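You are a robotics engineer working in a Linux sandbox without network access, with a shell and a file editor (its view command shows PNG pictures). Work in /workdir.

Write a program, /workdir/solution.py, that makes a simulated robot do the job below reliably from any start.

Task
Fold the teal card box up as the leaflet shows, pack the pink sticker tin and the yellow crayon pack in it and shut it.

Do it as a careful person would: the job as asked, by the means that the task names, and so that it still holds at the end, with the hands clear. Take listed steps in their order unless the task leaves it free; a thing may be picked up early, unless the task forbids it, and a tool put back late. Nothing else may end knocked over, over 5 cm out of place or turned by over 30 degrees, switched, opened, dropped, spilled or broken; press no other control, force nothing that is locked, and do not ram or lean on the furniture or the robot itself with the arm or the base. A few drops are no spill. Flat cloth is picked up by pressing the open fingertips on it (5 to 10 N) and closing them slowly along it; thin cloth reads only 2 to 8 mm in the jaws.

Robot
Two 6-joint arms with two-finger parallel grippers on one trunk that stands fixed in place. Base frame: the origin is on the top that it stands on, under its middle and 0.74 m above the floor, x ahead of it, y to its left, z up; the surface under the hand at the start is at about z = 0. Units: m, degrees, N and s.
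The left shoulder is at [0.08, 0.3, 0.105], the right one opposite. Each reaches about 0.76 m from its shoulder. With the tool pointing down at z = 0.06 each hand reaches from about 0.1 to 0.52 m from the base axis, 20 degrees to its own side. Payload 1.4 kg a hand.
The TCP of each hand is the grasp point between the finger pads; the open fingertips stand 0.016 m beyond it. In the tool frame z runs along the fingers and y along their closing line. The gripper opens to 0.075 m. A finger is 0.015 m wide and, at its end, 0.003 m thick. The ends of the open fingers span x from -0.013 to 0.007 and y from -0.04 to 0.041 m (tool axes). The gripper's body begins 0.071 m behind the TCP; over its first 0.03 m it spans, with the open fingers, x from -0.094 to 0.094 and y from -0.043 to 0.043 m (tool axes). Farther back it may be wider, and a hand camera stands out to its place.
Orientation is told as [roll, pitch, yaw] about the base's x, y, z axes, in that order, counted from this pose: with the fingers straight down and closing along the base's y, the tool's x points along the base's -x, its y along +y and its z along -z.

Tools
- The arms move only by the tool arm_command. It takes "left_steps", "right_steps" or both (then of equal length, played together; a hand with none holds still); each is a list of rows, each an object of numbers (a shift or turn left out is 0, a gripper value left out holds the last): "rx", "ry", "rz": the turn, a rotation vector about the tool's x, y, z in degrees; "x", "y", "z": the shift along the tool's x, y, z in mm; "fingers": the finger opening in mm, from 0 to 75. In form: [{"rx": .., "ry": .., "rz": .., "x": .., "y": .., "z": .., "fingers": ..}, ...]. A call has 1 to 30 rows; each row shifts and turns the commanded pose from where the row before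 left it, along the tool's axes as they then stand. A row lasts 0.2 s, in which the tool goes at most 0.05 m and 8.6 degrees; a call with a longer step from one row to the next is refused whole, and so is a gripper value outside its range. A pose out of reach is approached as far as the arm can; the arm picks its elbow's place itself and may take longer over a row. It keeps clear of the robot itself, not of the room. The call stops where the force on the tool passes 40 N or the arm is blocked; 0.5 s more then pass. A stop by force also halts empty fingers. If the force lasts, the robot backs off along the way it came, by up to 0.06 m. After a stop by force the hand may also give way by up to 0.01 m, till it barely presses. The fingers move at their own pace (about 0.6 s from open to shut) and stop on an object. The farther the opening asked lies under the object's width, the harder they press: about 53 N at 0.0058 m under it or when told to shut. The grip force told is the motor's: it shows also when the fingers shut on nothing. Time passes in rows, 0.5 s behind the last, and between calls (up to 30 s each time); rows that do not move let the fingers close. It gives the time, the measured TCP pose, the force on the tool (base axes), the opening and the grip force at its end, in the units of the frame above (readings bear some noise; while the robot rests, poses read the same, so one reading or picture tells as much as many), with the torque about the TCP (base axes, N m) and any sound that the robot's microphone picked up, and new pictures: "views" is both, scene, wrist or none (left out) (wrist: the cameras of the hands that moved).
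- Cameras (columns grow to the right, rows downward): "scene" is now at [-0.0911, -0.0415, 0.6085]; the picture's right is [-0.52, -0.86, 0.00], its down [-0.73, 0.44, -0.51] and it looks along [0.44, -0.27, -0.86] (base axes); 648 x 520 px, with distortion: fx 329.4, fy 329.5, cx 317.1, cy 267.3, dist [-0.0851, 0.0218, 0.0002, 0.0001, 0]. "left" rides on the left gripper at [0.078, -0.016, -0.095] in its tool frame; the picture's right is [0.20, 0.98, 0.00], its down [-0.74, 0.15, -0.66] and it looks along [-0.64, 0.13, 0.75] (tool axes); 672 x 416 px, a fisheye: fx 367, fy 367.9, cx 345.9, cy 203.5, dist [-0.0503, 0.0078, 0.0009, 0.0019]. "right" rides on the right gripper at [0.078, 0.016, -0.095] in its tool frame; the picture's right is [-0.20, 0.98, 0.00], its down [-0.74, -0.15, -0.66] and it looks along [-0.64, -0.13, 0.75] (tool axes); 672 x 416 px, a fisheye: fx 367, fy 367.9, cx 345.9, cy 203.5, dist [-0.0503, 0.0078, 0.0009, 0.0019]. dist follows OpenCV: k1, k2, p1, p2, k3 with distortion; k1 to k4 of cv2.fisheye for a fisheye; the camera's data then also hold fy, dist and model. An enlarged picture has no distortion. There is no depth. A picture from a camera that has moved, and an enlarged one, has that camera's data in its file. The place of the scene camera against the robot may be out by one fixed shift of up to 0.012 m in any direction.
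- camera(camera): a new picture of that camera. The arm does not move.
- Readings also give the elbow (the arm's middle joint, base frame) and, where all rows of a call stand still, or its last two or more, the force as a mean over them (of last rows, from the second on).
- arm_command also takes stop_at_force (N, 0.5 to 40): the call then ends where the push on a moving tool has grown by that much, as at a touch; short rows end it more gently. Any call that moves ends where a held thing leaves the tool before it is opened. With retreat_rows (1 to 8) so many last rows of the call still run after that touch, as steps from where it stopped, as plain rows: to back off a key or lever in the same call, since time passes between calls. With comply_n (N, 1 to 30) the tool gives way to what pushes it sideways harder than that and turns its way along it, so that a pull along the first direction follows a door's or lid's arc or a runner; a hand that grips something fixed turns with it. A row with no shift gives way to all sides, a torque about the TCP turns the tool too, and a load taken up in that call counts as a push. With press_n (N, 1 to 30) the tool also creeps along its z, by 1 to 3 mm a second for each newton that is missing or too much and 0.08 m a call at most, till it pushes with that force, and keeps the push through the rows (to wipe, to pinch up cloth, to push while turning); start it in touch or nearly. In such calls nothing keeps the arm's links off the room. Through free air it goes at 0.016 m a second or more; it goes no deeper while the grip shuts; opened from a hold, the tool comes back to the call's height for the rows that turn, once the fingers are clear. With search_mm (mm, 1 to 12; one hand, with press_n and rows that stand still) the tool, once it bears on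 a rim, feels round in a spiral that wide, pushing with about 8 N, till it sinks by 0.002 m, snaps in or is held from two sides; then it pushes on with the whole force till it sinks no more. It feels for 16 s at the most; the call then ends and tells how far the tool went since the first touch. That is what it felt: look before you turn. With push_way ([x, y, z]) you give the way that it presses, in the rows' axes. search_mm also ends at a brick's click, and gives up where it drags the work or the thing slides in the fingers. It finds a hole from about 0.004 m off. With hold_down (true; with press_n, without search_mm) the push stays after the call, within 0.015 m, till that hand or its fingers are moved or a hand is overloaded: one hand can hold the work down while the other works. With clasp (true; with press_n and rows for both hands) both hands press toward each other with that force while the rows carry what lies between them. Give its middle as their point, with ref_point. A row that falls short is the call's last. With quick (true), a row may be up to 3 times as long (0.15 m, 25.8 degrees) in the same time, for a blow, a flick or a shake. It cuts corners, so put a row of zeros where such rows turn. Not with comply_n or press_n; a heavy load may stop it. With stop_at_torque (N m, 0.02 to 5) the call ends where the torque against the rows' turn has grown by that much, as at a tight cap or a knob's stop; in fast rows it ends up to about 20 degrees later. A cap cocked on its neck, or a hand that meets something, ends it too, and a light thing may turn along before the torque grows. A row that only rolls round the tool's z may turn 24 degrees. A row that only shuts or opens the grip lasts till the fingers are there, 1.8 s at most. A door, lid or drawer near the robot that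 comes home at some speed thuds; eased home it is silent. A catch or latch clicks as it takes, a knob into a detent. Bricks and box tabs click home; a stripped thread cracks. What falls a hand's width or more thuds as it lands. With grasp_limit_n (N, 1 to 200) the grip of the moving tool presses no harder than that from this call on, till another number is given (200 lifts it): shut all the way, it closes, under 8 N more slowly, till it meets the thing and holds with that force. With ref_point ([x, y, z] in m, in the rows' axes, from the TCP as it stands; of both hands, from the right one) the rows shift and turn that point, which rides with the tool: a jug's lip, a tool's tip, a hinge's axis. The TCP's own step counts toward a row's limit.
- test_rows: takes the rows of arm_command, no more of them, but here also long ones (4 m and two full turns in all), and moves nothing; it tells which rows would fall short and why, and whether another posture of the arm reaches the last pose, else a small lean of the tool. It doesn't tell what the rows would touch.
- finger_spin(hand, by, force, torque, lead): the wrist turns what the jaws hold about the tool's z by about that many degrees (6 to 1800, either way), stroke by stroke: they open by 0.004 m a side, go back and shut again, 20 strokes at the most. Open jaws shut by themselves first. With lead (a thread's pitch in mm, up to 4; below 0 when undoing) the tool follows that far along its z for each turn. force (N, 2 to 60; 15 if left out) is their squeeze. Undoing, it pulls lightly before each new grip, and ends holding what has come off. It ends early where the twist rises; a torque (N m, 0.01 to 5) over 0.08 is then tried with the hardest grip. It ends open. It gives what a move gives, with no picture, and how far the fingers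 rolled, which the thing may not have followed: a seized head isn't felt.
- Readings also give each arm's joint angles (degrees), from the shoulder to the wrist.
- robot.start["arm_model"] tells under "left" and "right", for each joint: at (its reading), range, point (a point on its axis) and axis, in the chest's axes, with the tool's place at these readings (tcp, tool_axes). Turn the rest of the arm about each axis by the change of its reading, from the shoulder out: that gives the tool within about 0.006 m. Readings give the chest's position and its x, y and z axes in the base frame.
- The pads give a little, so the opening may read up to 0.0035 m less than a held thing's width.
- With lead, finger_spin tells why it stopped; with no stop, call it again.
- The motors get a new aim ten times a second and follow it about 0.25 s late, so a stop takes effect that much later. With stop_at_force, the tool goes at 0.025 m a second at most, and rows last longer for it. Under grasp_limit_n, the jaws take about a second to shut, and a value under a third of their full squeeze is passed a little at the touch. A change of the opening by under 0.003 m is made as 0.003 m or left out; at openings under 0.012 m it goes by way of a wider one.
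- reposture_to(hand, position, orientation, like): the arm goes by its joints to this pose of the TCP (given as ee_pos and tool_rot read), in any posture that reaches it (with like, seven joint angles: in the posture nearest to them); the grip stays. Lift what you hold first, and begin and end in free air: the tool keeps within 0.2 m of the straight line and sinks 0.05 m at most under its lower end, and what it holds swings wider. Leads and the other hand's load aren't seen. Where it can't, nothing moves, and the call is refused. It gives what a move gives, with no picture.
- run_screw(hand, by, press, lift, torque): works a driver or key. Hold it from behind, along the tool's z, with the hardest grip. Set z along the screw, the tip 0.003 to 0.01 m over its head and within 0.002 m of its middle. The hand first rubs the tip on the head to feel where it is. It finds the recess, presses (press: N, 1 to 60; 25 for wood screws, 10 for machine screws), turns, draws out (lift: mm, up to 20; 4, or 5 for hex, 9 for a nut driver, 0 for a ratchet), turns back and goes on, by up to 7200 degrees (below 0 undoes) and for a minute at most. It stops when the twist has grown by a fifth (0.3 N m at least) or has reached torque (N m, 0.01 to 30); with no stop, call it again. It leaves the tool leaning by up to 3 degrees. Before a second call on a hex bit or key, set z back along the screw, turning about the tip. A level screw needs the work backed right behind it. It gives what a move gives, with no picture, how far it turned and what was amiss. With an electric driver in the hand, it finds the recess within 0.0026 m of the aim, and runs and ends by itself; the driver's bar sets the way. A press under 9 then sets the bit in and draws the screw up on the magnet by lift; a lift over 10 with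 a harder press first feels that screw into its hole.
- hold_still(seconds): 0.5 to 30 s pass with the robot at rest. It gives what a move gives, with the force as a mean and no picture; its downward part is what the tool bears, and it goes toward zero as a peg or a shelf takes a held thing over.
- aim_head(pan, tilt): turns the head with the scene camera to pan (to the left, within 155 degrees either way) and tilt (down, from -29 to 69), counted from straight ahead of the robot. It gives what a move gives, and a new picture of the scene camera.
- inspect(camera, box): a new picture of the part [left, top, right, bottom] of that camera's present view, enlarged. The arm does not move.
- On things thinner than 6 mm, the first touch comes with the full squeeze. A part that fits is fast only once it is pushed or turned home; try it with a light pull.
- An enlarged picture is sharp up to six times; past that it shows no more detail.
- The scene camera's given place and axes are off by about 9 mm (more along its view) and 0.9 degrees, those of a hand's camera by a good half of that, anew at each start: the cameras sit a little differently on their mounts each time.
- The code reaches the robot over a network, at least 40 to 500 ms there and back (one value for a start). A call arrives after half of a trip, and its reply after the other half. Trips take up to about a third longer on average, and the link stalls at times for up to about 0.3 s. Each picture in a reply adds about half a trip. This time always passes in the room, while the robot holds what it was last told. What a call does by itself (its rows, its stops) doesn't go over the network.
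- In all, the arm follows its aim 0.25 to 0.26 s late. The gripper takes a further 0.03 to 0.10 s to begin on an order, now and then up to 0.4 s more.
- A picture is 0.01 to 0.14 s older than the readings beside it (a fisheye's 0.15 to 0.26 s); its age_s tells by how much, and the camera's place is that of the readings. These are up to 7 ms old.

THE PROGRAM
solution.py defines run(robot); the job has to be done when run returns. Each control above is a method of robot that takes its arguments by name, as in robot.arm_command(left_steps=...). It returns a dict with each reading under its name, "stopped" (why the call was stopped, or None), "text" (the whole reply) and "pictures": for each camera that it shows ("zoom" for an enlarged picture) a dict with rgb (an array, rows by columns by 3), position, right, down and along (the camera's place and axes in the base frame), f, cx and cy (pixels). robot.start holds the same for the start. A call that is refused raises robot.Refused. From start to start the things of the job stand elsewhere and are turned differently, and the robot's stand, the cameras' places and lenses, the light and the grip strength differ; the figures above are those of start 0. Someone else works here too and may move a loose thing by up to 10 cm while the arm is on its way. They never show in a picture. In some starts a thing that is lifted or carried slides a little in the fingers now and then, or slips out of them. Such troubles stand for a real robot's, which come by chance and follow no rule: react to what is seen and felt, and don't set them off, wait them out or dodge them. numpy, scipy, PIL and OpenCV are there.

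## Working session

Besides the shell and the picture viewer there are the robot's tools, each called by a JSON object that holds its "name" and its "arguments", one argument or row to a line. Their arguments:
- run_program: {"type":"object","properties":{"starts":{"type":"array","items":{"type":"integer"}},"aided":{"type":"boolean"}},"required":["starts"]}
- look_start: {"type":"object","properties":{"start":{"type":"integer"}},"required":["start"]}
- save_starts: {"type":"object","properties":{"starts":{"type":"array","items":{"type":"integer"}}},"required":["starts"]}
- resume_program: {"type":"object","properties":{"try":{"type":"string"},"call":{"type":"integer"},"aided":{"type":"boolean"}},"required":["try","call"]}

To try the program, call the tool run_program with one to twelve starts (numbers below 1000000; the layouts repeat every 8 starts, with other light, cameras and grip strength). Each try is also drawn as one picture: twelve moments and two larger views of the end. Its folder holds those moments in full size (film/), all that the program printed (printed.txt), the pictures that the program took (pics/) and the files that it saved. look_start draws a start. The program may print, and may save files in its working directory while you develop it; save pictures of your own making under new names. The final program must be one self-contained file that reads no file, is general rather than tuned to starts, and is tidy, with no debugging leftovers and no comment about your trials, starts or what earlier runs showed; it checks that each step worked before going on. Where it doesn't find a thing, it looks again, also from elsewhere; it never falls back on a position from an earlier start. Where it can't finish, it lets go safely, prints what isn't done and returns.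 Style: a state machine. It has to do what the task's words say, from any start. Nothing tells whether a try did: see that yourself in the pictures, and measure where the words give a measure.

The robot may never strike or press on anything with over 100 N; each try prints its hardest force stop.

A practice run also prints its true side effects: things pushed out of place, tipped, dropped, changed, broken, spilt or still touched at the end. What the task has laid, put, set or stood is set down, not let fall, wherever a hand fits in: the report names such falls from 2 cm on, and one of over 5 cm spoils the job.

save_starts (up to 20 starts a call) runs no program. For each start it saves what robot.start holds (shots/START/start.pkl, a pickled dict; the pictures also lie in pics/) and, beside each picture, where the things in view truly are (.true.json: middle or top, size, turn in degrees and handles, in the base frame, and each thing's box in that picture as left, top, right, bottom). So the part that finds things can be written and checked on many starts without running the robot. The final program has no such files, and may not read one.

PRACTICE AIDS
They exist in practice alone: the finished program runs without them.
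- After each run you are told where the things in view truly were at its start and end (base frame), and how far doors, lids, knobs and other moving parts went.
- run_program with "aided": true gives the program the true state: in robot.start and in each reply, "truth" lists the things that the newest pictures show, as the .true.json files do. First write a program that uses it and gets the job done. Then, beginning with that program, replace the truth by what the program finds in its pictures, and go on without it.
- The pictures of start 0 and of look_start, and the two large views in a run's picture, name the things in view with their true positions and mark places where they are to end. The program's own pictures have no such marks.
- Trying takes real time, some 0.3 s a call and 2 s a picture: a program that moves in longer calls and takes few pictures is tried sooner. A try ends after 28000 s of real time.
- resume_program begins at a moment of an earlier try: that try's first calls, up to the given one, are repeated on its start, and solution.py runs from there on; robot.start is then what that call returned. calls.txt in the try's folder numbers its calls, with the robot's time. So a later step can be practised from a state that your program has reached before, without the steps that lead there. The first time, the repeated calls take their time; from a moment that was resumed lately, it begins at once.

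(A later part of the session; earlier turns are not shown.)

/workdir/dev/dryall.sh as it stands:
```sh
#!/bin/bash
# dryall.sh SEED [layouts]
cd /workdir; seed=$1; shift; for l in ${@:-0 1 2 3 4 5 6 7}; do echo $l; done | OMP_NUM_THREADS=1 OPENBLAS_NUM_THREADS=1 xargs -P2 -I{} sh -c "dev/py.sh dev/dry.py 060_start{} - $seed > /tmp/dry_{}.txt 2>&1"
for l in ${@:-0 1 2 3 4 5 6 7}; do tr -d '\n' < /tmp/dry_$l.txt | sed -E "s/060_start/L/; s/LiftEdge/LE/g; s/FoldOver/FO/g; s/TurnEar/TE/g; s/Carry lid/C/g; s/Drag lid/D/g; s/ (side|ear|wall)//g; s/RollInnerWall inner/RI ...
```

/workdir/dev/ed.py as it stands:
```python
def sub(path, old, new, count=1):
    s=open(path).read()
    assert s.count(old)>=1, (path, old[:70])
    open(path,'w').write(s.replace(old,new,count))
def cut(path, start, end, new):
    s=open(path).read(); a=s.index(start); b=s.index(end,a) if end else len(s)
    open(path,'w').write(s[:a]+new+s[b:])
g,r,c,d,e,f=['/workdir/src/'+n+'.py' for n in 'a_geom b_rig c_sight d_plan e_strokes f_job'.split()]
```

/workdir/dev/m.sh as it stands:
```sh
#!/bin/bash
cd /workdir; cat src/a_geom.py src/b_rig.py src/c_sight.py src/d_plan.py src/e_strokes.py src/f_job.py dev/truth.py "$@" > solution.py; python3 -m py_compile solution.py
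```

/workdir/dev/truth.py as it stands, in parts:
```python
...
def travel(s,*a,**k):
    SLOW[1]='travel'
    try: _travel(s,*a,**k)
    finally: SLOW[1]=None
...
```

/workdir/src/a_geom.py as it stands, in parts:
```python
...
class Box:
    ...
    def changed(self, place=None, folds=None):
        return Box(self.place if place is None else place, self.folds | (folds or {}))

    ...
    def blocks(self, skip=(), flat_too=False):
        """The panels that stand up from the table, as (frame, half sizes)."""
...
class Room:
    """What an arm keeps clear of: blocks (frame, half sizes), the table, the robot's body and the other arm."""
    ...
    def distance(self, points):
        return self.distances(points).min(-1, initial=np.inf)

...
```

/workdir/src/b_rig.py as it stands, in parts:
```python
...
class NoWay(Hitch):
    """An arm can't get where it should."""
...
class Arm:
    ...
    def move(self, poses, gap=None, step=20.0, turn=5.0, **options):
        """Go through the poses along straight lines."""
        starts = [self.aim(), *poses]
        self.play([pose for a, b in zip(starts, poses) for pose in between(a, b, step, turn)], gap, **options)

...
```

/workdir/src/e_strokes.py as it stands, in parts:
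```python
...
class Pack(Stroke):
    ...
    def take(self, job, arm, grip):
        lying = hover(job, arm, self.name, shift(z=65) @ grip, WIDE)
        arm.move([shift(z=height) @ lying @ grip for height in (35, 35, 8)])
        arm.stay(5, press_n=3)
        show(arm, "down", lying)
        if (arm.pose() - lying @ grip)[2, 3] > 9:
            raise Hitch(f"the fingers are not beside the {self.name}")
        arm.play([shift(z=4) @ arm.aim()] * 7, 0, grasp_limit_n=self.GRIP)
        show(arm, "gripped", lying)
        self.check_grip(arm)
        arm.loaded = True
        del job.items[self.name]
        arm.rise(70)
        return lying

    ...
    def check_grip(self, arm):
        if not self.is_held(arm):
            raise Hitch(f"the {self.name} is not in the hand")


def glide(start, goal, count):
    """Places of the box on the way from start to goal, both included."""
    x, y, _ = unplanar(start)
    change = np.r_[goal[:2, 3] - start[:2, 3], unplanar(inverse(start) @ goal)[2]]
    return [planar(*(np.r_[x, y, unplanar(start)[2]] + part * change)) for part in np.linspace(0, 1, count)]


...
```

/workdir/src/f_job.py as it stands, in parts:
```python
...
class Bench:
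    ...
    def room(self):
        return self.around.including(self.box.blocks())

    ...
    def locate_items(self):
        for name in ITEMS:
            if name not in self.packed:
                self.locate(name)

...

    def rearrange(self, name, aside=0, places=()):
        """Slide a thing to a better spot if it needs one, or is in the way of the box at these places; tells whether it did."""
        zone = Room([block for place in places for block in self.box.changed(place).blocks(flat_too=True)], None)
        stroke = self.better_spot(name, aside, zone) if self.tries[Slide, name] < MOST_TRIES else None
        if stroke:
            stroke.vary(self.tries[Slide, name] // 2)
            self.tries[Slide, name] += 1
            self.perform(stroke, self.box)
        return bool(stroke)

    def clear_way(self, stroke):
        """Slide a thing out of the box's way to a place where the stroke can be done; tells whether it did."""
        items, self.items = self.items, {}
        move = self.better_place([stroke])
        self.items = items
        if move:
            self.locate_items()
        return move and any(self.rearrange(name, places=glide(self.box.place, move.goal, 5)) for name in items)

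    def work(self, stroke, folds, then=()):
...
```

```bash
cd /workdir && PYTHONPATH=dev python3 - <<'EOF'
from ed import *
sub(e,'''        self.check_grip(arm)
        arm.travel(pose, Room([(frame, half + 25) for frame, half in job.room().blocks], job.rig.offsets))
        self.check_grip(arm)
''','''        """Carry the thing to the pose, with as wide a margin for it as there is."""
        self.check_grip(arm)
        for margin in (25, 15, 5):
            with contextlib.suppress(NoWay):
                arm.travel(pose, Room([(frame, half + margin) for frame, half in job.room().blocks], job.rig.offsets))
                return self.check_grip(arm)
        raise NoWay(f"no clear way for the {self.name}")
''')
sub(f,'''    def rearrange(self, name, aside=0, places=()):
        """Slide a thing to a better spot if it needs one, or is in the way of the box at these places; tells whether it did."""
        zone = Room([block for place in places for block in self.box.changed(place).blocks(flat_too=True)], None)
''','''    def rearrange(self, name, aside=0, zone=Room([], None)):
        """Slide a thing to a better spot if it needs one, or lies in the zone; tells whether it did."""
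''')
sub(f,'''        if move:
            self.locate_items()
        return move and any(self.rearrange(name, places=glide(self.box.place, move.goal, 5)) for name in items)
''','''        if move is None:
            return False
        self.locate_items()
        zone = Room([block for place in glide(self.box.place, move.goal, 5) for block in self.box.changed(place).blocks(flat_too=True)], None)
        return any(self.rearrange(name, zone=zone) for name in sorted(items, key=lambda name: zone.distance(items[name][:3, 3])))
''')
EOF
dev/m.sh dev/full.py; time dev/dryall.sh 3 7 2; dev/dryall.sh 4 7 1; cat dev/truth.py dev/full.py
```

```text
L7 67s LE r 19 r;FO r 7 l;->269,-273,56;C 20 r;LE l 18 r;FO l 12 r;TE r back 7 r;->329,-362,67;=>598,-425;Slide pack 12 r;->358,-364,50;=>365,-609;Slide tin 14 r;TE l back -12 None;!HITCH turn_ears no hand can reach;->335,-369,63;C 20 r;TE l back -0 r;LE inner 18 r;->227,-195,47;C 20 r;TE r front 16 r;TE l front 16 r;FO inner 7 r;->180,-138,85;C 20 r;RIW 9 r;->284,-254,49;C 20 r;LE r w 19 r;FO r w 18 l;->438,-364,41;C 20 r;LE l w 15 r;FO l w 5 r;LE lid flap 18 r;FO lid flap 17 l;->219,-97,30;C 20 r;LiftLid 6 l;->201,-133,3;C 20 r;PushLid 9 l;Pack tin 7 r;=>538,-395;Slide pack 12 r;Pack pack 8 r;TuckFlap 4 l;!left leaf -11 move:474;PressLid 20 r

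L2 79s =>249,-381;Slide pack 14 r;=>277,-287;Slide tin 13 r;=>279,-381;Slide pack 14 r;LE r 20 l;FO r 12 l;->251,19,46;C 20 l;LE l 20 l;FO l 18 r;TE r back 18 l;->269,32,32;C 20 l;TE l back 18 l;LE inner 19 r;->267,10,27;C 20 l;TE r front 16 r;TE l front 16 r;->176,114,-2;C 20 l;FO inner 14 r;->238,114,13;C 20 l;RIW 6 r;->278,-97,24;C 20 r;LE r w 20 l;FO r w 17 l;->402,-131,61;C 20 r;LE l w 20 l;FO l w 17 r;LE lid flap 10 r;FO lid flap 11 l;->367,-42,58;C 20 r;LiftLid 11 r;->360,-66,53;C 20 r;PushLid 5 l;Pack tin 7 r;Pack pack 9 r;->347,-76,43;C 20 r;TuckFlap 8 l;PressLid 20 r

L7 45s LE r 19 r;FO r 7 l;->286,-284,50;C 20 r;LE l 18 r;FO l 12 r;TE r back 9 r;->393,-372,58;=>478,-635;Slide pack 12 r;->425,-335,65;C 19 r;TE l back 13 r;->370,-306,48;C 20 r;LE inner 19 r;->260,-236,38;C 20 r;TE r front 14 r;TE l front 16 r;FO inner 7 r;->201,-133,82;C 20 r;RIW 5 r;->278,-233,45;C 20 r;LE r w 19 r;FO r w 16 l;->413,-337,35;C 20 r;LE l w 15 r;FO l w 6 r;LE lid flap 18 r;FO lid flap 17 l;->222,-95,31;C 20 r;LiftLid 7 l;->188,-125,2;C 20 r;PushLid 9 l;Pack tin 7 r;=>418,-575;Slide pack 12 r;Pack pack 9 r;! no way right 156 178 318 422 92 4 63 52 6 39. 1 4 9 88 80 68 31 59 63. 31 13 127;TuckFlap 7 l;!left leaf -3 move:474;PressLid 20 r

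L1 79s =>303,-367;Slide pack 14 r;=>220,-245;Slide tin 7 l;=>460,-305;Slide tin 14 r;=>460,-365;Slide tin 14 r;LE r 20 l;FO r 15 l;LE l 18 l;FO l 6 r;->198,101,12;C 20 l;TE r back 16 l;->252,7,14;C 20 l;TE l back 18 l;LE inner 19 r;TE r front 16 r;TE l front 11 r;FO inner 6 r;->254,115,-1;C 20 l;RIW 11 r;->245,-36,12;C 20 l;LE r w 20 l;FO r w 16 l;->400,-113,58;C 16 r;LE l w 20 l;FO l w 17 r;LE lid flap 11 r;FO lid flap 12 l;->400,-75,68;C 20 r;LiftLid 12 r;->389,-71,59;C 20 r;PushLid 8 l;Pack tin 7 r;Pack pack 9 r;->278,-70,39;C 20 r;TuckFlap 9 l;PressLid 20 r


np.set_printoptions(precision=1,suppress=True,linewidth=170)
import pickle, time, traceback
OFF={'left':np.array([1.52,0.82,0.05,2.93,0.81,1.5]),'right':np.array([0.27,0.7,-0.1,0.26,-1.92,-1.97])}
TXT=open('out.txt','w'); T0=time.time(); LIMIT=[70]
def P(*a): print(*a,file=TXT,flush=True)
GAUGE=[np.eye(4)]; TRUTH={}; LAST={}; SNAPS=[]; LOOKS=[]
FRESH=set()
def note(r):
    if r.get('pictures'): FRESH.clear(); FRESH.update(t['name'] for t in r.get('truth') or [])
    for t in r.get('truth') or []: TRUTH[t['name']]=t
    for k,v in r.items():
        if 'sound' in k or 'hear' in k or 'micro' in k: P('SOUND',k,v)
_ask=Rig.ask
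def ask(s,c,**k):
    r=_ask(s,c,**k); note(r)
    if r.get('stopped') and 'left the tool' not in r['stopped'] or any('out of reach' in k for k in r):
        P('STOPPED call',s.calls+1,[r[a] for h in HANDS if h+'_steps' in k for a in (h+'_joint angles',h+'_ft_force')],[f.name+':%d'%f.lineno for f in traceback.extract_stack() if f.filename.endswith('solution.py') and f.name not in('play','move','ask','ask2','stay')][-2:])
    if r.get('pictures'):
        pics={c:p|dict(rgb=cv2.imencode('.png',p['rgb'],[cv2.IMWRITE_PNG_COMPRESSION,1])[1]) for c,p in r['pictures'].items()}
        with open('snaps2.pkl','ab') as f: pickle.dump((pics,{a:v for a,v in s.reply.items() if a not in('pictures','truth','text','arm_model')}|dict(call=s.calls+1),dict(TRUTH)),f)
    if time.time()-T0>LIMIT[0]*60: LIMIT[0]=1e9; raise Stuck('dev time limit')
    return r
Rig.ask=ask
def true_box():
    t=TRUTH['teal card box']; x,y=np.array(t['centre'][:2])*1000; yaw=t['yaw']
    for n in('lid','back wall'):
        u=TRUTH.get('teal card box '+n)
        if u and 'axis' in u and abs(TRUTH.get('teal card box back wall',{}).get('now',0))<3:
            d=np.array(u['centre'][:2])*1000-[x,y]; y2=math.degrees(math.atan2(-d[0],d[1]))
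            if abs(y2-yaw)<0.8: yaw=y2; break
    return Box(planar(x,y,yaw),{n:TRUTH['teal card box '+n]['now'] for n in PANELS if 'teal card box '+n in TRUTH})
def true_things():
    t=TRUTH.get('card box leaflet',dict(centre=[0.515,-0.027,0.133],yaw=-98)); L=planar(t['centre'][0]*1000,t['centre'][1]*1000,t['yaw'])
    out=[(L@shift(0,-96,0)@spin('x',-22)@shift(0,60,143),np.array([210,60,143.]))]
    for n in('pink sticker tin','yellow crayon pack'):
        if n in TRUTH:
            t=TRUTH[n]; out.append((shift(*np.array(t['centre'])*1000)@spin('z',t['yaw']),np.array(t['size'])*500))
    return out
def show(arm,tag='',frame=None):
    if 'teal card box' not in TRUTH or QUIET[0]: return
    h=arm.hand; r=arm.rig.reply; b=TRUTH['teal card box']; F=inverse(GAUGE[0]@true_box().place if frame is None else frame); N=arm.pose(); A=arm.aim()
    P('  ',tag,h[0],'tip',carry(F@N,[0,0,TIP]),'lag',F[:3,:3]@(carry(N,[0,0,TIP])-carry(A,[0,0,TIP])),'F',F[:3,:3]@r[h+'_ft_force'],'gap %.1f'%arm.gap(),'box',*[int(1000*c) for c in b['centre'][:2]],'%.0f'%b['yaw'],b['tilt'],
        ' '.join('%s=%.0f'%(''.join(w[0] for w in n[14:].split()),t['now']) for n,t in TRUTH.items() if 'now' in t and abs(t['now'])>1.5 and (tag=='SET' or abs(t['now']-LAST.get(n,0))>1.5)))
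    if tag=='SET': LAST.update({n:t['now'] for n,t in TRUTH.items() if 'now' in t})
def zoom(rig,pt,w=70):
    c=rig.ask('camera',camera='scene')['pictures']['scene']; d=np.array(pt)/1000-c['position']
    a,e=(d@c['right'])/(d@c['along']),(d@c['down'])/(d@c['along']); k=c['dist']; r2=a*a+e*e; q=1+k[0]*r2+k[1]*r2*r2
    u=np.clip(c['cx']+c['f']*a*q,w,648-w); v=np.clip(c['cy']+c['f']*e*q,w*.8,520-w*.8)
    rig.ask('inspect',camera='scene',box=[int(u-w),int(v-w*.8),int(u+w),int(v+w*.8)])
def compare(box,tag=''):
    if 'teal card box' not in TRUTH: return
    t=true_box(); GAUGE[0]=box.place@inverse(t.place); ab=lambda n:''.join(w[0] for w in n.split())
    P('  ',tag,'at',unplanar(t.place).round(0),'err',unplanar(box.place)-unplanar(t.place),' '.join('%s%+.0f'%(ab(n),box.folds[n]-t.folds[n]) for n in CREASES if 'teal card box '+n in FRESH and abs(box.folds[n]-t.folds[n])>2.5),'|',
      ' '.join('%s=%.0f'%(ab(n),t.folds[n]) for n in CREASES if abs(t.folds[n]-LAST.get('teal card box '+n,0))>2.5),'| STATE',CALLS[0],'%dm'%((time.time()-T0)/60))
    LAST.update({n:t['now'] for n,t in TRUTH.items() if 'now' in t})
_ask2=Rig.ask
def ask2(s,c,**k):
    r=_ask2(s,c,**k); s.calls+=1; CALLS[0]=s.calls; return r
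Rig.ask=ask2; Rig.calls=0
STATE=None; CALLS=[0]; QUIET=[0]
def state(b,tag=''):
    d=dict(head=b.eyes.head_error,mounts=b.eyes.mounts,offsets=b.eyes.offsets,box=(b.box.place,b.box.folds),leaflet=b.leaflet,table=b.table,items=b.items,packed=b.packed,loose=b.loose,calls=b.rig.calls)
    pickle.dump(d,open('state_%d.pkl'%b.rig.calls,'wb'))
    t=TRUTH.get('card box leaflet')
    if t:
        now=np.r_[np.array(t['centre'][:2])*1000,t['yaw']]
        if np.abs(now-LAST.setdefault('leaflet',now)).max()>1.5: P('LEAFLET MOVED',now-LAST['leaflet']); LAST['leaflet']=now
_look=Bench.look
def look(b,*a,**k): _look(b,*a,**k); state(b)
Bench.look=look
_gr=Job.get_ready
def get_ready(b):
    r=_gr(b); P(*b.eyes.debug); t=TRUTH.get('card box leaflet'); P('leaflet',unplanar(b.leaflet),t and (t['centre'],t['yaw']),'table',unplanar(b.table))
    compare(b.box,'ready'); state(b); return r
Job.get_ready=get_ready
def begin(robot):
    rig=Rig(robot); b=Job(rig); note(robot.start)
    if STATE:
        import base64; d=pickle.loads(base64.b64decode(STATE)); e=b.eyes; e.head_error,e.mounts,e.offsets=d['head'],d['mounts'],d['offsets']; e.forget()
        b.box=Box(*d['box']); b.leaflet,b.table,b.items=d['leaflet'],d['table'] if 'table' in d else planar(310,-60,1),d['items']; e.leaflet=b.leaflet; b.loose=d.get('loose',CREASES); b.packed=d.get('packed',{}); rig.calls=d.get('calls',100); e.scene(); compare(b.box)
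    return b
def run(robot):
    try: main(begin(robot))
    except Exception: P(traceback.format_exc())
    P('END cpu %.0f s'%time.process_time())
    pickle.dump([(c,[(g.place,g.folds) for g in gs],m,l,p) for c,gs,m,l,p in LOOKS],open('looks.pkl','wb'))
SLOW=[0,None]
_play=Arm.play
def play(s,poses,gaps=None,**k):
    n=SLOW[0]
    if not n or len(poses)<=n or 'press_n' in k or SLOW[1]: return _play(s,poses,gaps,**k)
    for i in range(0,len(poses),n):
        _play(s,poses[i:i+n],gaps if np.ndim(gaps)==0 else gaps[i:i+n],**k); show(s,'  .%d'%i)
Arm.play=play
_travel=Arm.travel
def travel(s,*a,**k):
    SLOW[1]='travel'
    try: _travel(s,*a,**k)
    finally: SLOW[1]=None
Arm.travel=travel
def fine(b,tag):
    r=b.rig.reply
    P(tag,' '.join('%s=%.1f'%(''.join(w[0] for w in n[14:].split()),t['now']) for n,t in TRUTH.items() if 'now' in t and abs(t['now'])>1.5),'FL',r['left_ft_force'],'FR',r['right_ft_force'],'gap %.1f %.1f'%(r['left_finger_gap']*1e3,r['right_finger_gap']*1e3),[l for l in r['text'].split('\n') if 'ound' in l or 'click' in l])

def main(b): b.run(b.get_ready)
real	1m19.978s
user	2m26.088s
sys	0m0.601s
```

```bash
cd /workdir && sed -i 's/LIMIT=\[70\]/LIMIT=[85]/' dev/truth.py && dev/m.sh dev/full.py && mkdir -p bak && cp -r src bak/src_073
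```

```text
(no output)
```

{"name": "run_program", "arguments": {
  "starts": [16,17,18,19,20,21,22,23],
  "aided": true
}}

```text
start 16: the program ran to its end; ended at 891 s after 374 calls; force stops 0; side effects: none; picture: runs/073_start16/film.png
truly, at the start (base frame, m): teal card box middle [0.156, -0.147, 0.002], turned 5.0 degrees; pink sticker tin middle [0.079, -0.51, 0.009], turned -1.0 degrees; teal card box inside top [0.156, -0.145, 0.003], turned 5.0 degrees; yellow crayon pack middle [0.233, -0.492, 0.008], turned -22.0 degrees; teal card box inner wall middle [0.172, -0.321, 0.002], turned to -0.0 degrees (shut 90.0, open 0.0); teal card box wall top middle [0.169, -0.289, 0.002], turned to -0.0 degrees (shut 90.0, open 0.0); teal card box right lid wing middle [0.244, 0.082, 0.002], turned to 0.0 degrees (shut 90.0, open 0.0); teal card box front wall middle [0.166, -0.257, 0.002], turned to -0.0 degrees (shut 90.0, open 0.0); teal card box left front ear middle [0.046, -0.265, 0.002], turned to -0.0 degrees (shut 90.0, open 0.0); teal card box lid flap middle [0.126, 0.169, 0.002], turned to 0.0 degrees (shut 90.0, open 0.0); teal card box right front ear middle [0.286, -0.243, 0.002], turned to -0.0 degrees (shut 90.0, open 0.0); teal card box lid middle [0.136, 0.069, 0.002], turned to 0.0 degrees (shut 90.0, open 0.0); teal card box right back ear middle [0.266, -0.028, 0.002], turned to 0.0 degrees (shut 90.0, open 0.0); teal card box left side middle [0.036, -0.158, 0.002], turned to 0.0 degrees (shut 90.0, open 0.0); teal card box back wall middle [0.145, -0.036, 0.002], turned to -0.0 degrees (shut 90.0, open 0.0); teal card box right side middle [0.276, -0.135, 0.002], turned to -0.0 degrees (shut 90.0, open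 0.0)
truly, at the end (base frame, m): teal card box middle [0.249, -0.01, 0.002], turned -44.0 degrees; pink sticker tin middle [0.079, -0.51, 0.009], turned -1.0 degrees; teal card box inside top [0.25, -0.009, 0.003], turned -44.0 degrees; yellow crayon pack middle [0.233, -0.492, 0.008], turned -22.0 degrees; teal card box left lid wing middle [0.322, 0.225, 0.002], turned to 0.1 degrees (shut 90.0, open 0.0); teal card box lid flap middle [0.468, 0.219, 0.002], turned to 0.3 degrees (shut 90.0, open 0.0); teal card box lid middle [0.398, 0.147, 0.002], turned to 0.0 degrees (shut 90.0, open 0.0); teal card box left back ear middle [0.254, 0.092, 0.034], turned to 92.3 degrees (shut 90.0, open 0.0); teal card box back wall middle [0.326, 0.07, 0.002], turned to -0.0 degrees (shut 90.0, open 0.0); teal card box left side middle [0.18, 0.056, 0.03], turned to 82.3 degrees (shut 90.0, open 0.0); teal card box right front ear middle [0.255, -0.161, 0.028], turned to -23.5 degrees (shut 90.0, open 0.0); teal card box right lid wing middle [0.48, 0.073, 0.002], turned to 0.1 degrees (shut 90.0, open 0.0); teal card box right back ear middle [0.351, -0.001, 0.036], turned to 92.6 degrees (shut 90.0, open 0.0); teal card box inner wall middle [0.128, -0.136, 0.002], turned to 0.0 degrees (shut 90.0, open 0.0); card box leaflet middle [0.471, -0.212, 0.133], turned -108.0 degrees; teal card box wall top middle [0.15, -0.113, 0.002], turned to 0.3 degrees (shut 90.0, open 0.0)
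truly, parts that move: teal card box inner wall turns from 90 (shut) to 0 (open) degrees: -0 at the start, -0 to -0 on the way, 0 at the end; teal card box wall top turns from 90 (shut) to 0 (open) degrees: -0 at the start, -0 to 0.3 on the way, 0.3 at the end; teal card box right lid wing turns from 90 (shut) to 0 (open) degrees: 0 at the start, 0 to 0.1 on the way, 0.1 at the end; teal card box front wall turns from 90 (shut) to 0 (open) degrees: -0 at the start, -0 to 0.5 on the way, -0 at the end; teal card box left front ear turns from 90 (shut) to 0 (open) degrees: -0 at the start, -78.1 to 0.2 on the way, -37.2 at the end; teal card box lid flap turns from 90 (shut) to 0 (open) degrees: 0 at the start, 0 to 0.3 on the way, 0.3 at the end; teal card box right front ear turns from 90 (shut) to 0 (open) degrees: -0 at the start, -49.4 to -0 on the way, -23.5 at the end; teal card box lid turns from 90 (shut) to 0 (open) degrees: 0 at the start, -0.2 to 0 on the way, 0 at the end
fold_sides: right arm: row 1 (row 1: the arm can't take that pose from this posture; short by 0.0 m and 3.0 degrees)
fold_sides: right arm: row 1 (row 1: the arm can't take that pose from this posture; short by 0.0 m and 4.0 degrees)
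turn_ears: left arm: row 4 (row 4: the arm would meet the robot's body; short by 0.0 m and 0.0 degrees)
turn_ears: left arm: row 4 (row 4: the arm would meet the robot's body; short by 0.0 m and 0.0 degrees)
turn_ears: left arm: row 1 (row 1: the arm would meet the robot's body; short by 0.0 m and 0.0 degrees)
turn_ears: left arm: row 2 (row 2: the arm would meet the robot's body; short by 0.0 m and 0.0 degrees)
turn_ears: left arm: row 1 (row 1: the arm would meet the robot's body; short by 0.0 m and 0.0 degrees)
turn_ears: left arm: row 1 (row 1: the arm would meet the robot's body; short by 0.0 m and 0.0 degrees)
turn_ears: left arm: row 2 (row 2: the arm would meet the robot's body; short by 0.0 m and 0.0 degrees)
turn_ears: left arm: row 1 (row 1: the arm would meet the robot's body; short by 0.0 m and 0.0 degrees)
turn_ears: the inner wall has withstood 8 tries
Not done: turn ears, raise front wall, roll inner wall, crease lid parts, raise back wall, pack, shut

start 17: the program ran to its end; ended at 3580 s after 1209 calls; force stops 1, the hardest at 42 N; side effects: none; picture: runs/073_start17/film.png
truly, at the start (base frame, m): teal card box middle [0.189, 0.108, 0.002], turned 38.0 degrees; pink sticker tin middle [0.04, -0.155, 0.009], turned -18.0 degrees; teal card box inside top [0.188, 0.11, 0.003], turned 38.0 degrees; yellow crayon pack middle [0.303, -0.127, 0.008], turned 34.0 degrees; card box leaflet middle [0.497, 0.256, 0.133], turned -96.0 degrees; teal card box right side middle [0.284, 0.183, 0.002], turned to -0.0 degrees (shut 90.0, open 0.0); teal card box right back ear middle [0.217, 0.267, 0.002], turned to 0.0 degrees (shut 90.0, open 0.0); teal card box right front ear middle [0.35, 0.098, 0.002], turned to -0.0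 degrees (shut 90.0, open 0.0); teal card box right lid wing middle [0.139, 0.349, 0.002], turned to 0.0 degrees (shut 90.0, open 0.0); teal card box inner wall middle [0.297, -0.029, 0.002], turned to -0.0 degrees (shut 90.0, open 0.0); teal card box back wall middle [0.12, 0.195, 0.002], turned to -0.0 degrees (shut 90.0, open 0.0); teal card box front wall middle [0.257, 0.021, 0.002], turned to -0.0 degrees (shut 90.0, open 0.0); teal card box wall top middle [0.277, -0.004, 0.002], turned to -0.0 degrees (shut 90.0, open 0.0); teal card box left front ear middle [0.161, -0.051, 0.002], turned to -0.0 degrees (shut 90.0, open 0.0); teal card box lid middle [0.055, 0.278, 0.002], turned to -0.0 degrees (shut 90.0, open 0.0); teal card box left side middle [0.094, 0.034, 0.002], turned to 0.0 degrees (shut 90.0, open 0.0)
truly, at the end (base frame, m): teal card box middle [0.231, -0.004, 0.002], turned 15.0 degrees; pink sticker tin middle [0.441, -0.377, 0.009], turned -17.0 degrees; teal card box inside top [0.231, -0.003, 0.003], turned 15.0 degrees; yellow crayon pack middle [0.308, -0.368, 0.008], turned 34.0 degrees; teal card box right lid wing middle [0.281, 0.236, 0.002], turned to 0.2 degrees (shut 90.0, open 0.0); teal card box lid flap middle [0.151, 0.302, 0.002], turned to 0.0 degrees (shut 90.0, open 0.0); card box leaflet middle [0.498, 0.255, 0.133], turned -96.0 degrees; teal card box lid middle [0.176, 0.205, 0.002], turned to 0.0 degrees (shut 90.0, open 0.0); teal card box wall top middle [0.261, -0.118, 0.05], turned to 48.7 degrees (shut 90.0, open 0.0); teal card box inner wall middle [0.253, -0.09, 0.06], turned to 66.6 degrees (shut 90.0, open 0.0); teal card box right back ear middle [0.272, 0.086, 0.031], turned to 91.8 degrees (shut 90.0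, open 0.0); teal card box front wall middle [0.256, -0.101, 0.024], turned to 51.3 degrees (shut 90.0, open 0.0); teal card box back wall middle [0.203, 0.103, 0.002], turned to -0.0 degrees (shut 90.0, open 0.0); teal card box left front ear middle [0.189, -0.098, 0.032], turned to 87.1 degrees (shut 90.0, open 0.0); teal card box left lid wing middle [0.07, 0.18, 0.002], turned to 0.2 degrees (shut 90.0, open 0.0); teal card box left back ear middle [0.149, 0.054, 0.032], turned to 91.3 degrees (shut 90.0, open 0.0)
truly, parts that move: teal card box right side turns from 90 (shut) to 0 (open) degrees: -0 at the start, -0 to 161.1 on the way, 89.2 at the end; teal card box right back ear turns from 90 (shut) to 0 (open) degrees: 0 at the start, -77.9 to 172 on the way, 91.8 at the end; teal card box right front ear turns from 90 (shut) to 0 (open) degrees: -0 at the start, -77.9 to 157.4 on the way, 86.7 at the end; teal card box right lid wing turns from 90 (shut) to 0 (open) degrees: 0 at the start, 0 to 0.3 on the way, 0.2 at the end; teal card box inner wall turns from 90 (shut) to 0 (open) degrees: -0 at the start, -0 to 124.6 on the way, 66.6 at the end; teal card box back wall turns from 90 (shut) to 0 (open) degrees: -0 at the start, -2.2 to 0.5 on the way, -0 at the end; teal card box front wall turns from 90 (shut) to 0 (open) degrees: -0 at the start, -0.2 to 90.6 on the way, 51.3 at the end; teal card box wall top turns from 90 (shut) to 0 (open) degrees: -0 at the start, -1.2 to 94.5 on the way, 48.7 at the end
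roll_inner_wall: right arm: stopped in row 11 (right hand): the force on the tool passed its limit at 42 N (the readings are from after the stop); the commanded pose is now the measured one
crease_lid_parts: the box is not made out
recover: the box is not made out
recover: the box is not made out
recover: the box is not made out
recover: the box is not made out
recover: the box is not made out
recover: the box is not made out
recover: the box is not made out
recover: the box is not made out
recover: the box is not made out
recover: the box is not made out
recover: the box is not made out
recover: the box is not made out
recover: the box is not made out
recover: the box is not made out
recover: the box is not made out
recover: the box is not made out
recover: the box is not made out
recover: the box is not made out
recover: the box is not made out
recover: the box is not made out
recover: the box is not made out
recover: the box is not made out
recover: the box is not made out
recover: the box is not made out
recover: the box is not made out
recover: the box is not made out
recover: the box is not made out
recover: the box is not made out
recover: the box is not made out
recover: the box is not made out
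recover: the box is not made out
recover: the box is not made out
recover: the box is not made out
recover: the box is not made out
recover: the box is not made out
recover: the box is not made out
recover: the box is not made out
recover: the box is not made out
recover: the box is not made out
Not done: crease lid parts, raise back wall, pack, shut

start 18: the program ran to its end; ended at 2728 s after 1050 calls; force stops 0; side effects: none; picture: runs/073_start18/film.png
truly, at the start (base frame, m): teal card box middle [0.165, 0.125, 0.002], turned 12.0 degrees; pink sticker tin middle [0.037, -0.107, 0.009], turned 11.0 degrees; teal card box inside top [0.165, 0.127, 0.003], turned 12.0 degrees; yellow crayon pack middle [0.219, -0.141, 0.008], turned 6.0 degrees; teal card box right back ear middle [0.261, 0.256, 0.002], turned to 0.0 degrees (shut 90.0, open 0.0); card box leaflet middle [0.459, 0.308, 0.133], turned -76.0 degrees; teal card box right lid wing middle [0.227, 0.363, 0.002], turned to 0.0 degrees (shut 90.0, open 0.0); teal card box right side middle [0.283, 0.15, 0.002], turned to -0.0 degrees (shut 90.0, open 0.0); teal card box back wall middle [0.142, 0.234, 0.002], turned to -0.0 degrees (shut 90.0, open 0.0); teal card box lid middle [0.12, 0.337, 0.002], turned to 0.0 degrees (shut 90.0, open 0.0); teal card box lid flap middle [0.1, 0.436, 0.002], turned to 0.0 degrees (shut 90.0, open 0.0); teal card box right front ear middle [0.305, 0.045, 0.002], turned to -0.0 degrees (shut 90.0, open 0.0); teal card box left lid wing middle [0.013, 0.318, 0.002], turned to 0.0 degrees (shut 90.0, open 0.0); teal card box left back ear middle [0.025, 0.206, 0.002], turned to 0.0 degrees (shut 90.0, open 0.0); teal card box front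 wall middle [0.188, 0.017, 0.002], turned to -0.0 degrees (shut 90.0, open 0.0); teal card box inner wall middle [0.202, -0.046, 0.002], turned to -0.0 degrees (shut 90.0, open 0.0)
truly, at the end (base frame, m): teal card box middle [0.227, -0.085, 0.002], turned -14.0 degrees; pink sticker tin middle [0.261, -0.092, 0.012], turned -105.0 degrees; teal card box inside top [0.228, -0.084, 0.003], turned -14.0 degrees; yellow crayon pack middle [0.188, -0.069, 0.011], turned 77.0 degrees; card box leaflet middle [0.459, 0.308, 0.133], turned -76.0 degrees; teal card box wall top middle [0.209, -0.162, 0.06], turned to 86.9 degrees (shut 90.0, open 0.0); teal card box front wall middle [0.208, -0.165, 0.031], turned to 89.5 degrees (shut 90.0, open 0.0); teal card box lid flap middle [0.273, 0.102, 0.192], turned to 64.0 degrees (shut 90.0, open 0.0); teal card box inner wall middle [0.21, -0.158, 0.031], turned to 92.4 degrees (shut 90.0, open 0.0); teal card box right side middle [0.317, -0.107, 0.031], turned to 89.4 degrees (shut 90.0, open 0.0); teal card box left front ear middle [0.148, -0.147, 0.031], turned to 89.6 degrees (shut 90.0, open 0.0); teal card box lid middle [0.266, 0.075, 0.106], turned to 14.0 degrees (shut 90.0, open 0.0); teal card box left lid wing middle [0.173, 0.08, 0.121], turned to 78.5 degrees (shut 90.0, open 0.0); teal card box right lid wing middle [0.345, 0.038, 0.121], turned to 95.1 degrees (shut 90.0, open 0.0); teal card box left side middle [0.138, -0.064, 0.031], turned to 89.0 degrees (shut 90.0, open 0.0); teal card box right back ear middle [0.306, -0.025, 0.031], turned to 91.3 degrees (shut 90.0, open 0.0)
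truly, parts that move: teal card box right back ear turns from 90 (shut) to 0 (open) degrees: 0 at the start, -77.1 to 172 on the way, 91.3 at the end; teal card box right lid wing turns from 90 (shut) to 0 (open) degrees: 0 at the start, 0 to 172 on the way, 95.1 at the end; teal card box right side turns from 90 (shut) to 0 (open) degrees: -0 at the start, -0 to 160.9 on the way, 89.4 at the end; teal card box back wall turns from 90 (shut) to 0 (open) degrees: -0 at the start, -9 to 90.5 on the way, 43.7 at the end; teal card box lid turns from 90 (shut) to 0 (open) degrees: 0 at the start, -8.3 to 40.4 on the way, 14 at the end; teal card box lid flap turns from 90 (shut) to 0 (open) degrees: 0 at the start, 0 to 118.2 on the way, 64 at the end; teal card box right front ear turns from 90 (shut) to 0 (open) degrees: -0 at the start, -77.1 to 162.5 on the way, 89.6 at the end; teal card box left lid wing turns from 90 (shut) to 0 (open) degrees: 0 at the start, -0.9 to 172 on the way, 78.5 at the end
raise_back_wall: left arm: row 23 (row 23: the arm would meet the other arm; short by 0.008 m and 0.0 degrees)
raise_back_wall: left arm: row 23 (row 23: the arm would meet the other arm; short by 0.005 m and 0.0 degrees)
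raise_back_wall: no clear way for the left arm
raise_back_wall: no clear way for the left arm
raise_back_wall: no clear way for the left arm
raise_back_wall: no clear way for the left arm
raise_back_wall: no clear way for the left arm
raise_back_wall: left arm: row 7 (row 7: the arm would meet the robot's body; short by 0.005 m and 3.0 degrees)
shut: right arm: row 4 (row 4: the arm would meet the robot's body; short by 0.004 m and 0.0 degrees)
shut: the lid has withstood 8 tries
Not done: shut

start 19: the program ran to its end; ended at 1920 s after 800 calls; force stops 1, the hardest at 45 N; side effects: none; picture: runs/073_start19/film.png
truly, at the start (base frame, m): teal card box middle [0.19, 0.111, 0.002], turned -8.0 degrees; pink sticker tin middle [0.059, -0.168, 0.009], turned 31.0 degrees; teal card box inside top [0.19, 0.113, 0.003], turned -8.0 degrees; yellow crayon pack middle [0.21, -0.225, 0.008], turned 27.0 degrees; card box leaflet middle [0.52, 0.224, 0.133], turned -87.0 degrees; teal card box right lid wing middle [0.329, 0.313, 0.002], turned to 0.0 degrees (shut 90.0, open 0.0); teal card box right back ear middle [0.324, 0.201, 0.002], turned to 0.0 degrees (shut 90.0, open 0.0); teal card box lid middle [0.221, 0.325, 0.002], turned to 0.0 degrees (shut 90.0, open 0.0); teal card box back wall middle [0.206, 0.221, 0.002], turned to -0.0 degrees (shut 90.0, open 0.0); teal card box lid flap middle [0.235, 0.425, 0.002], turned to 0.0 degrees (shut 90.0, open 0.0); teal card box right side middle [0.309, 0.094, 0.002], turned to -0.0 degrees (shut 90.0, open 0.0); teal card box left lid wing middle [0.113, 0.344, 0.002], turned to 0.0 degrees (shut 90.0, open 0.0); teal card box right front ear middle [0.294, -0.012, 0.002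], turned to -0.0 degrees (shut 90.0, open 0.0); teal card box left back ear middle [0.086, 0.235, 0.002], turned to 0.0 degrees (shut 90.0, open 0.0); teal card box inner wall middle [0.165, -0.062, 0.002], turned to -0.0 degrees (shut 90.0, open 0.0); teal card box wall top middle [0.17, -0.03, 0.002], turned to -0.0 degrees (shut 90.0, open 0.0)
truly, at the end (base frame, m): teal card box middle [0.202, -0.038, 0.002], turned -34.0 degrees; pink sticker tin middle [0.238, -0.052, 0.012], turned 56.0 degrees; teal card box inside top [0.203, -0.036, 0.003], turned -34.0 degrees; yellow crayon pack middle [0.174, -0.013, 0.011], turned 57.0 degrees; card box leaflet middle [0.52, 0.224, 0.133], turned -87.0 degrees; teal card box wall top middle [0.158, -0.103, 0.06], turned to 88.8 degrees (shut 90.0, open 0.0); teal card box right side middle [0.278, -0.088, 0.031], turned to 90.4 degrees (shut 90.0, open 0.0); teal card box front wall middle [0.156, -0.106, 0.031], turned to 89.5 degrees (shut 90.0, open 0.0); teal card box right lid wing middle [0.275, -0.08, 0.034], turned to 96.7 degrees (shut 90.0, open 0.0); teal card box inner wall middle [0.16, -0.1, 0.031], turned to 90.5 degrees (shut 90.0, open 0.0); teal card box lid flap middle [0.163, -0.096, 0.029], turned to 85.5 degrees (shut 90.0, open 0.0); teal card box left back ear middle [0.193, 0.062, 0.031], turned to 89.5 degrees (shut 90.0, open 0.0); teal card box lid middle [0.206, -0.032, 0.056], turned to 94.4 degrees (shut 90.0, open 0.0); teal card box back wall middle [0.247, 0.031, 0.031], turned to 88.0 degrees (shut 90.0, open 0.0); teal card box left front ear middle [0.106, -0.068, 0.031], turned to 89.6 degrees (shut 90.0, open 0.0); teal card box right back ear middle [0.297, -0.006, 0.03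], turned to 89.5 degrees (shut 90.0, open 0.0)
truly, parts that move: teal card box right lid wing turns from 90 (shut) to 0 (open) degrees: 0 at the start, 0 to 172 on the way, 96.7 at the end; teal card box right back ear turns from 90 (shut) to 0 (open) degrees: 0 at the start, -50.3 to 172 on the way, 89.5 at the end; teal card box lid turns from 90 (shut) to 0 (open) degrees: 0 at the start, -12.2 to 94.4 on the way, 94.4 at the end; teal card box back wall turns from 90 (shut) to 0 (open) degrees: -0 at the start, -3.6 to 90.5 on the way, 88 at the end; teal card box lid flap turns from 90 (shut) to 0 (open) degrees: 0 at the start, 0 to 113.6 on the way, 85.5 at the end; teal card box right side turns from 90 (shut) to 0 (open) degrees: -0 at the start, -0 to 154.7 on the way, 90.4 at the end; teal card box left lid wing turns from 90 (shut) to 0 (open) degrees: 0 at the start, 0 to 172 on the way, 88.3 at the end; teal card box right front ear turns from 90 (shut) to 0 (open) degrees: -0 at the start, -57.4 to 145.8 on the way, 89.6 at the end
fold_sides: left arm: stopped in row 2 (left hand): the force on the tool passed its limit at 45 N (the readings are from after the stop); the commanded pose is now the measured one
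The box is folded, packed and shut.

start 20: the program ran to its end; ended at 2041 s after 836 calls; force stops 2, the hardest at 50 N; side effects: none; picture: runs/073_start20/film.png
truly, at the start (base frame, m): teal card box middle [0.175, 0.114, 0.002], turned 18.0 degrees; pink sticker tin middle [0.141, -0.159, 0.009], turned 3.0 degrees; teal card box inside top [0.175, 0.115, 0.003], turned 18.0 degrees; yellow crayon pack middle [0.315, -0.17, 0.008], turned 39.0 degrees; teal card box right back ear middle [0.257, 0.253, 0.002], turned to 0.0 degrees (shut 90.0, open 0.0); teal card box right lid wing middle [0.212, 0.356, 0.002], turned to 0.0 degrees (shut 90.0, open 0.0); teal card box right side middle [0.29, 0.151, 0.002], turned to -0.0 degrees (shut 90.0, open 0.0); teal card box back wall middle [0.141, 0.219, 0.002], turned to -0.0 degrees (shut 90.0, open 0.0); card box leaflet middle [0.49, 0.146, 0.133], turned -71.0 degrees; teal card box lid middle [0.109, 0.32, 0.002], turned to 0.0 degrees (shut 90.0, open 0.0); teal card box right front ear middle [0.323, 0.048, 0.002], turned to -0.0 degrees (shut 90.0, open 0.0); teal card box lid flap middle [0.078, 0.416, 0.002], turned to 0.0 degrees (shut 90.0, open 0.0); teal card box inner wall middle [0.229, -0.053, 0.002], turned to -0.0 degrees (shut 90.0, open 0.0); teal card box left lid wing middle [0.004, 0.289, 0.002], turned to 0.0 degrees (shut 90.0, open 0.0); teal card box left back ear middle [0.028, 0.179, 0.002], turned to 0.0 degrees (shut 90.0, open 0.0); teal card box front wall middle [0.209, 0.008, 0.002], turned to -0.0 degrees (shut 90.0, open 0.0)
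truly, at the end (base frame, m): teal card box middle [0.333, -0.084, 0.002], turned 15.0 degrees; pink sticker tin middle [0.296, -0.089, 0.012], turned 105.0 degrees; teal card box inside top [0.332, -0.083, 0.003], turned 15.0 degrees; yellow crayon pack middle [0.366, -0.07, 0.011], turned 105.0 degrees; teal card box left front ear middle [0.293, -0.176, 0.031], turned to 89.6 degrees (shut 90.0, open 0.0); teal card box wall top middle [0.353, -0.16, 0.06], turned to 81.0 degrees (shut 90.0, open 0.0); teal card box front wall middle [0.354, -0.163, 0.031], turned to 89.6 degrees (shut 90.0, open 0.0); teal card box inner wall middle [0.352, -0.156, 0.032], turned to 98.2 degrees (shut 90.0, open 0.0); teal card box lid flap middle [0.351, -0.152, 0.035], turned to 87.6 degrees (shut 90.0, open 0.0); teal card box left side middle [0.244, -0.108, 0.031], turned to 89.3 degrees (shut 90.0, open 0.0); teal card box left lid wing middle [0.247, -0.104, 0.037], turned to 88.2 degrees (shut 90.0, open 0.0); teal card box lid middle [0.331, -0.078, 0.059], turned to 92.3 degrees (shut 90.0, open 0.0); card box leaflet middle [0.49, 0.146, 0.133], turned -71.0 degrees; teal card box right lid wing middle [0.414, -0.058, 0.037], turned to 93.3 degrees (shut 90.0, open 0.0); teal card box right side middle [0.421, -0.061, 0.031], turned to 90.1 degrees (shut 90.0, open 0.0); teal card box left back ear middle [0.252, -0.025, 0.031], turned to 89.7 degrees (shut 90.0, open 0.0)
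truly, parts that move: teal card box right back ear turns from 90 (shut) to 0 (open) degrees: 0 at the start, -75.9 to 172 on the way, 89.4 at the end; teal card box right lid wing turns from 90 (shut) to 0 (open) degrees: 0 at the start, 0 to 172 on the way, 93.3 at the end; teal card box right side turns from 90 (shut) to 0 (open) degrees: -0 at the start, -0 to 160.6 on the way, 90.1 at the end; teal card box back wall turns from 90 (shut) to 0 (open) degrees: -0 at the start, -1.6 to 90.5 on the way, 87.9 at the end; teal card box lid turns from 90 (shut) to 0 (open) degrees: 0 at the start, -8.5 to 92.3 on the way, 92.3 at the end; teal card box right front ear turns from 90 (shut) to 0 (open) degrees: -0 at the start, -75.9 to 157.4 on the way, 89.6 at the end; teal card box lid flap turns from 90 (shut) to 0 (open) degrees: 0 at the start, 0 to 109.9 on the way, 87.6 at the end; teal card box inner wall turns from 90 (shut) to 0 (open) degrees: -0 at the start, -0 to 121 on the way, 98.2 at the end
roll_inner_wall: right arm: stopped in row 28 (right hand): the force on the tool passed its limit at 50 N (the readings are from after the stop); the commanded pose is now the measured one
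roll_inner_wall: right arm: stopped in row 6 (right hand): the force on the tool passed its limit at 43 N (the readings are from after the stop); the commanded pose is now the measured one
roll_inner_wall: right arm: row 4 (row 4: the arm would meet the other arm; short by 0.013 m and 0.0 degrees)
raise_back_wall: left arm: row 7 (row 7: the arm would meet the other arm; short by 0.012 m and 3.0 degrees)
raise_back_wall: left arm: row 25 (row 25: the arm would meet the other arm; short by 0.005 m and 0.0 degrees)
raise_back_wall: left arm: row 25 (row 25: the arm would meet the other arm; short by 0.012 m and 0.0 degrees)
The box is folded, packed and shut.

start 21: the program ran to its end; ended at 1924 s after 816 calls; force stops 2, the hardest at 46 N; side effects: none; picture: runs/073_start21/film.png
truly, at the start (base frame, m): teal card box middle [0.184, -0.14, 0.002], turned -8.0 degrees; pink sticker tin middle [0.042, -0.456, 0.009], turned -19.0 degrees; teal card box inside top [0.184, -0.138, 0.003], turned -8.0 degrees; yellow crayon pack middle [0.234, -0.498, 0.008], turned -28.0 degrees; teal card box lid flap middle [0.231, 0.174, 0.002], turned to 0.0 degrees (shut 90.0, open 0.0); teal card box inner wall middle [0.159, -0.313, 0.002], turned to -0.0 degrees (shut 90.0, open 0.0); teal card box right lid wing middle [0.325, 0.062, 0.002], turned to 0.0 degrees (shut 90.0, open 0.0); teal card box wall top middle [0.163, -0.281, 0.002], turned to -0.0 degrees (shut 90.0, open 0.0); teal card box lid middle [0.216, 0.074, 0.002], turned to 0.0 degrees (shut 90.0, open 0.0); teal card box front wall middle [0.168, -0.249, 0.002], turned to -0.0 degrees (shut 90.0, open 0.0); teal card box right front ear middle [0.288, -0.264, 0.002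], turned to -0.0 degrees (shut 90.0, open 0.0); teal card box left front ear middle [0.049, -0.228, 0.002], turned to -0.0 degrees (shut 90.0, open 0.0); teal card box left lid wing middle [0.108, 0.094, 0.002], turned to 0.0 degrees (shut 90.0, open 0.0); teal card box right back ear middle [0.319, -0.051, 0.002], turned to 0.0 degrees (shut 90.0, open 0.0); card box leaflet middle [0.527, -0.08, 0.133], turned -83.0 degrees; teal card box back wall middle [0.2, -0.03, 0.002], turned to -0.0 degrees (shut 90.0, open 0.0)
truly, at the end (base frame, m): teal card box middle [0.208, -0.018, 0.002], turned -32.0 degrees; teal card box inside top [0.209, -0.016, 0.003], turned -32.0 degrees; yellow crayon pack middle [0.178, 0.006, 0.011], turned 57.0 degrees; teal card box wall top middle [0.166, -0.084, 0.06], turned to 79.8 degrees (shut 90.0, open 0.0); teal card box left back ear middle [0.197, 0.082, 0.031], turned to 89.5 degrees (shut 90.0, open 0.0); teal card box front wall middle [0.164, -0.087, 0.031], turned to 89.6 degrees (shut 90.0, open 0.0); teal card box right side middle [0.285, -0.067, 0.031], turned to 89.4 degrees (shut 90.0, open 0.0); teal card box inner wall middle [0.168, -0.081, 0.032], turned to 99.4 degrees (shut 90.0, open 0.0); teal card box right lid wing middle [0.283, -0.06, 0.036], turned to 92.1 degrees (shut 90.0, open 0.0); teal card box lid flap middle [0.17, -0.077, 0.032], turned to 86.8 degrees (shut 90.0, open 0.0); teal card box back wall middle [0.252, 0.052, 0.031], turned to 87.9 degrees (shut 90.0, open 0.0); teal card box right back ear middle [0.302, 0.015, 0.031], turned to 89.5 degrees (shut 90.0, open 0.0); teal card box lid middle [0.212, -0.012, 0.058], turned to 93.1 degrees (shut 90.0, open 0.0); teal card box left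 front ear middle [0.113, -0.05, 0.031], turned to 89.6 degrees (shut 90.0, open 0.0); teal card box left lid wing middle [0.136, 0.033, 0.036], turned to 88.2 degrees (shut 90.0, open 0.0); card box leaflet middle [0.527, -0.08, 0.133], turned -83.0 degrees
truly, parts that move: teal card box lid flap turns from 90 (shut) to 0 (open) degrees: 0 at the start, 0 to 115.4 on the way, 86.8 at the end; teal card box inner wall turns from 90 (shut) to 0 (open) degrees: -0 at the start, -0 to 120.6 on the way, 99.4 at the end; teal card box right lid wing turns from 90 (shut) to 0 (open) degrees: 0 at the start, 0 to 172 on the way, 92.1 at the end; teal card box wall top turns from 90 (shut) to 0 (open) degrees: -0 at the start, -1 to 92.4 on the way, 79.8 at the end; teal card box lid turns from 90 (shut) to 0 (open) degrees: 0 at the start, -6.6 to 93.1 on the way, 93.1 at the end; teal card box front wall turns from 90 (shut) to 0 (open) degrees: -0 at the start, -0.3 to 90.6 on the way, 89.6 at the end; teal card box right front ear turns from 90 (shut) to 0 (open) degrees: -0 at the start, -78.5 to 157.3 on the way, 89.6 at the end; teal card box left front ear turns from 90 (shut) to 0 (open) degrees: -0 at the start, -22.4 to 161.8 on the way, 89.6 at the end
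make_room: right arm: row 4 (row 4: the arm would meet the robot's body; short by 0.003 m and 0.0 degrees)
fold_sides: right arm: stopped in row 20 (right hand): the force on the tool passed its limit at 43 N (the readings are from after the stop); the commanded pose is now the measured one
fold_sides: left arm: row 1 (row 1: the arm can't take that pose from this posture; short by 0.0 m and 4.0 degrees)
fold_sides: left arm: row 1 (row 1: the arm can't take that pose from this posture; short by 0.0 m and 3.0 degrees)
roll_inner_wall: right arm: stopped in row 6 (right hand): the force on the tool passed its limit at 46 N (the readings are from after the stop); the commanded pose is now the measured one
The box is folded, packed and shut.

start 22: the program ran to its end; ended at 2518 s after 945 calls; force stops 0; side effects: none; picture: runs/073_start22/film.png
truly, at the start (base frame, m): teal card box middle [0.214, -0.122, 0.002], turned 1.0 degrees; pink sticker tin middle [0.169, -0.439, 0.009], turned 30.0 degrees; teal card box inside top [0.214, -0.12, 0.003], turned 1.0 degrees; yellow crayon pack middle [0.328, -0.404, 0.008], turned 32.0 degrees; teal card box right lid wing middle [0.321, 0.099, 0.002], turned to 0.0 degrees (shut 90.0, open 0.0); teal card box lid flap middle [0.211, 0.196, 0.002], turned to 0.0 degrees (shut 90.0, open 0.0); teal card box lid middle [0.212, 0.095, 0.002], turned to 0.0 degrees (shut 90.0, open 0.0); teal card box right back ear middle [0.334, -0.013, 0.002], turned to 0.0 degrees (shut 90.0, open 0.0); card box leaflet middle [0.515, -0.027, 0.133], turned -98.0 degrees; teal card box left lid wing middle [0.102, 0.097, 0.002], turned to 0.0 degrees (shut 90.0, open 0.0); teal card box back wall middle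 [0.213, -0.011, 0.002], turned to -0.0 degrees (shut 90.0, open 0.0); teal card box inner wall middle [0.216, -0.297, 0.002], turned to -0.0 degrees (shut 90.0, open 0.0); teal card box wall top middle [0.216, -0.265, 0.002], turned to -0.0 degrees (shut 90.0, open 0.0); teal card box left front ear middle [0.095, -0.231, 0.002], turned to -0.0 degrees (shut 90.0, open 0.0); teal card box right side middle [0.335, -0.12, 0.002], turned to -0.0 degrees (shut 90.0, open 0.0); teal card box front wall middle [0.215, -0.232, 0.002], turned to -0.0 degrees (shut 90.0, open 0.0)
truly, at the end (base frame, m): teal card box middle [0.224, -0.072, 0.002], turned -26.0 degrees; pink sticker tin middle [0.261, -0.084, 0.012], turned 64.0 degrees; teal card box inside top [0.225, -0.07, 0.003], turned -26.0 degrees; yellow crayon pack middle [0.192, -0.059, 0.011], turned 64.0 degrees; teal card box right front ear middle [0.247, -0.17, 0.031], turned to 89.6 degrees (shut 90.0, open 0.0); teal card box wall top middle [0.19, -0.142, 0.06], turned to 81.4 degrees (shut 90.0, open 0.0); teal card box front wall middle [0.189, -0.145, 0.031], turned to 89.6 degrees (shut 90.0, open 0.0); teal card box inner wall middle [0.192, -0.139, 0.032], turned to 97.8 degrees (shut 90.0, open 0.0); teal card box right side middle [0.307, -0.112, 0.031], turned to 88.9 degrees (shut 90.0, open 0.0); teal card box left lid wing middle [0.186, 0.051, 0.124], turned to 87.7 degrees (shut 90.0, open 0.0); teal card box left front ear middle [0.134, -0.115, 0.031], turned to 89.6 degrees (shut 90.0, open 0.0); teal card box lid middle [0.275, 0.033, 0.122], turned to 43.7 degrees (shut 90.0, open 0.0); teal card box lid flap middle [0.263, 0.008, 0.204], turned to 73.1 degrees (shut 90.0, open 0.0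); teal card box right lid wing middle [0.342, -0.025, 0.124], turned to 94.2 degrees (shut 90.0, open 0.0); teal card box right back ear middle [0.315, -0.028, 0.031], turned to 89.2 degrees (shut 90.0, open 0.0); teal card box left back ear middle [0.202, 0.026, 0.031], turned to 89.1 degrees (shut 90.0, open 0.0)
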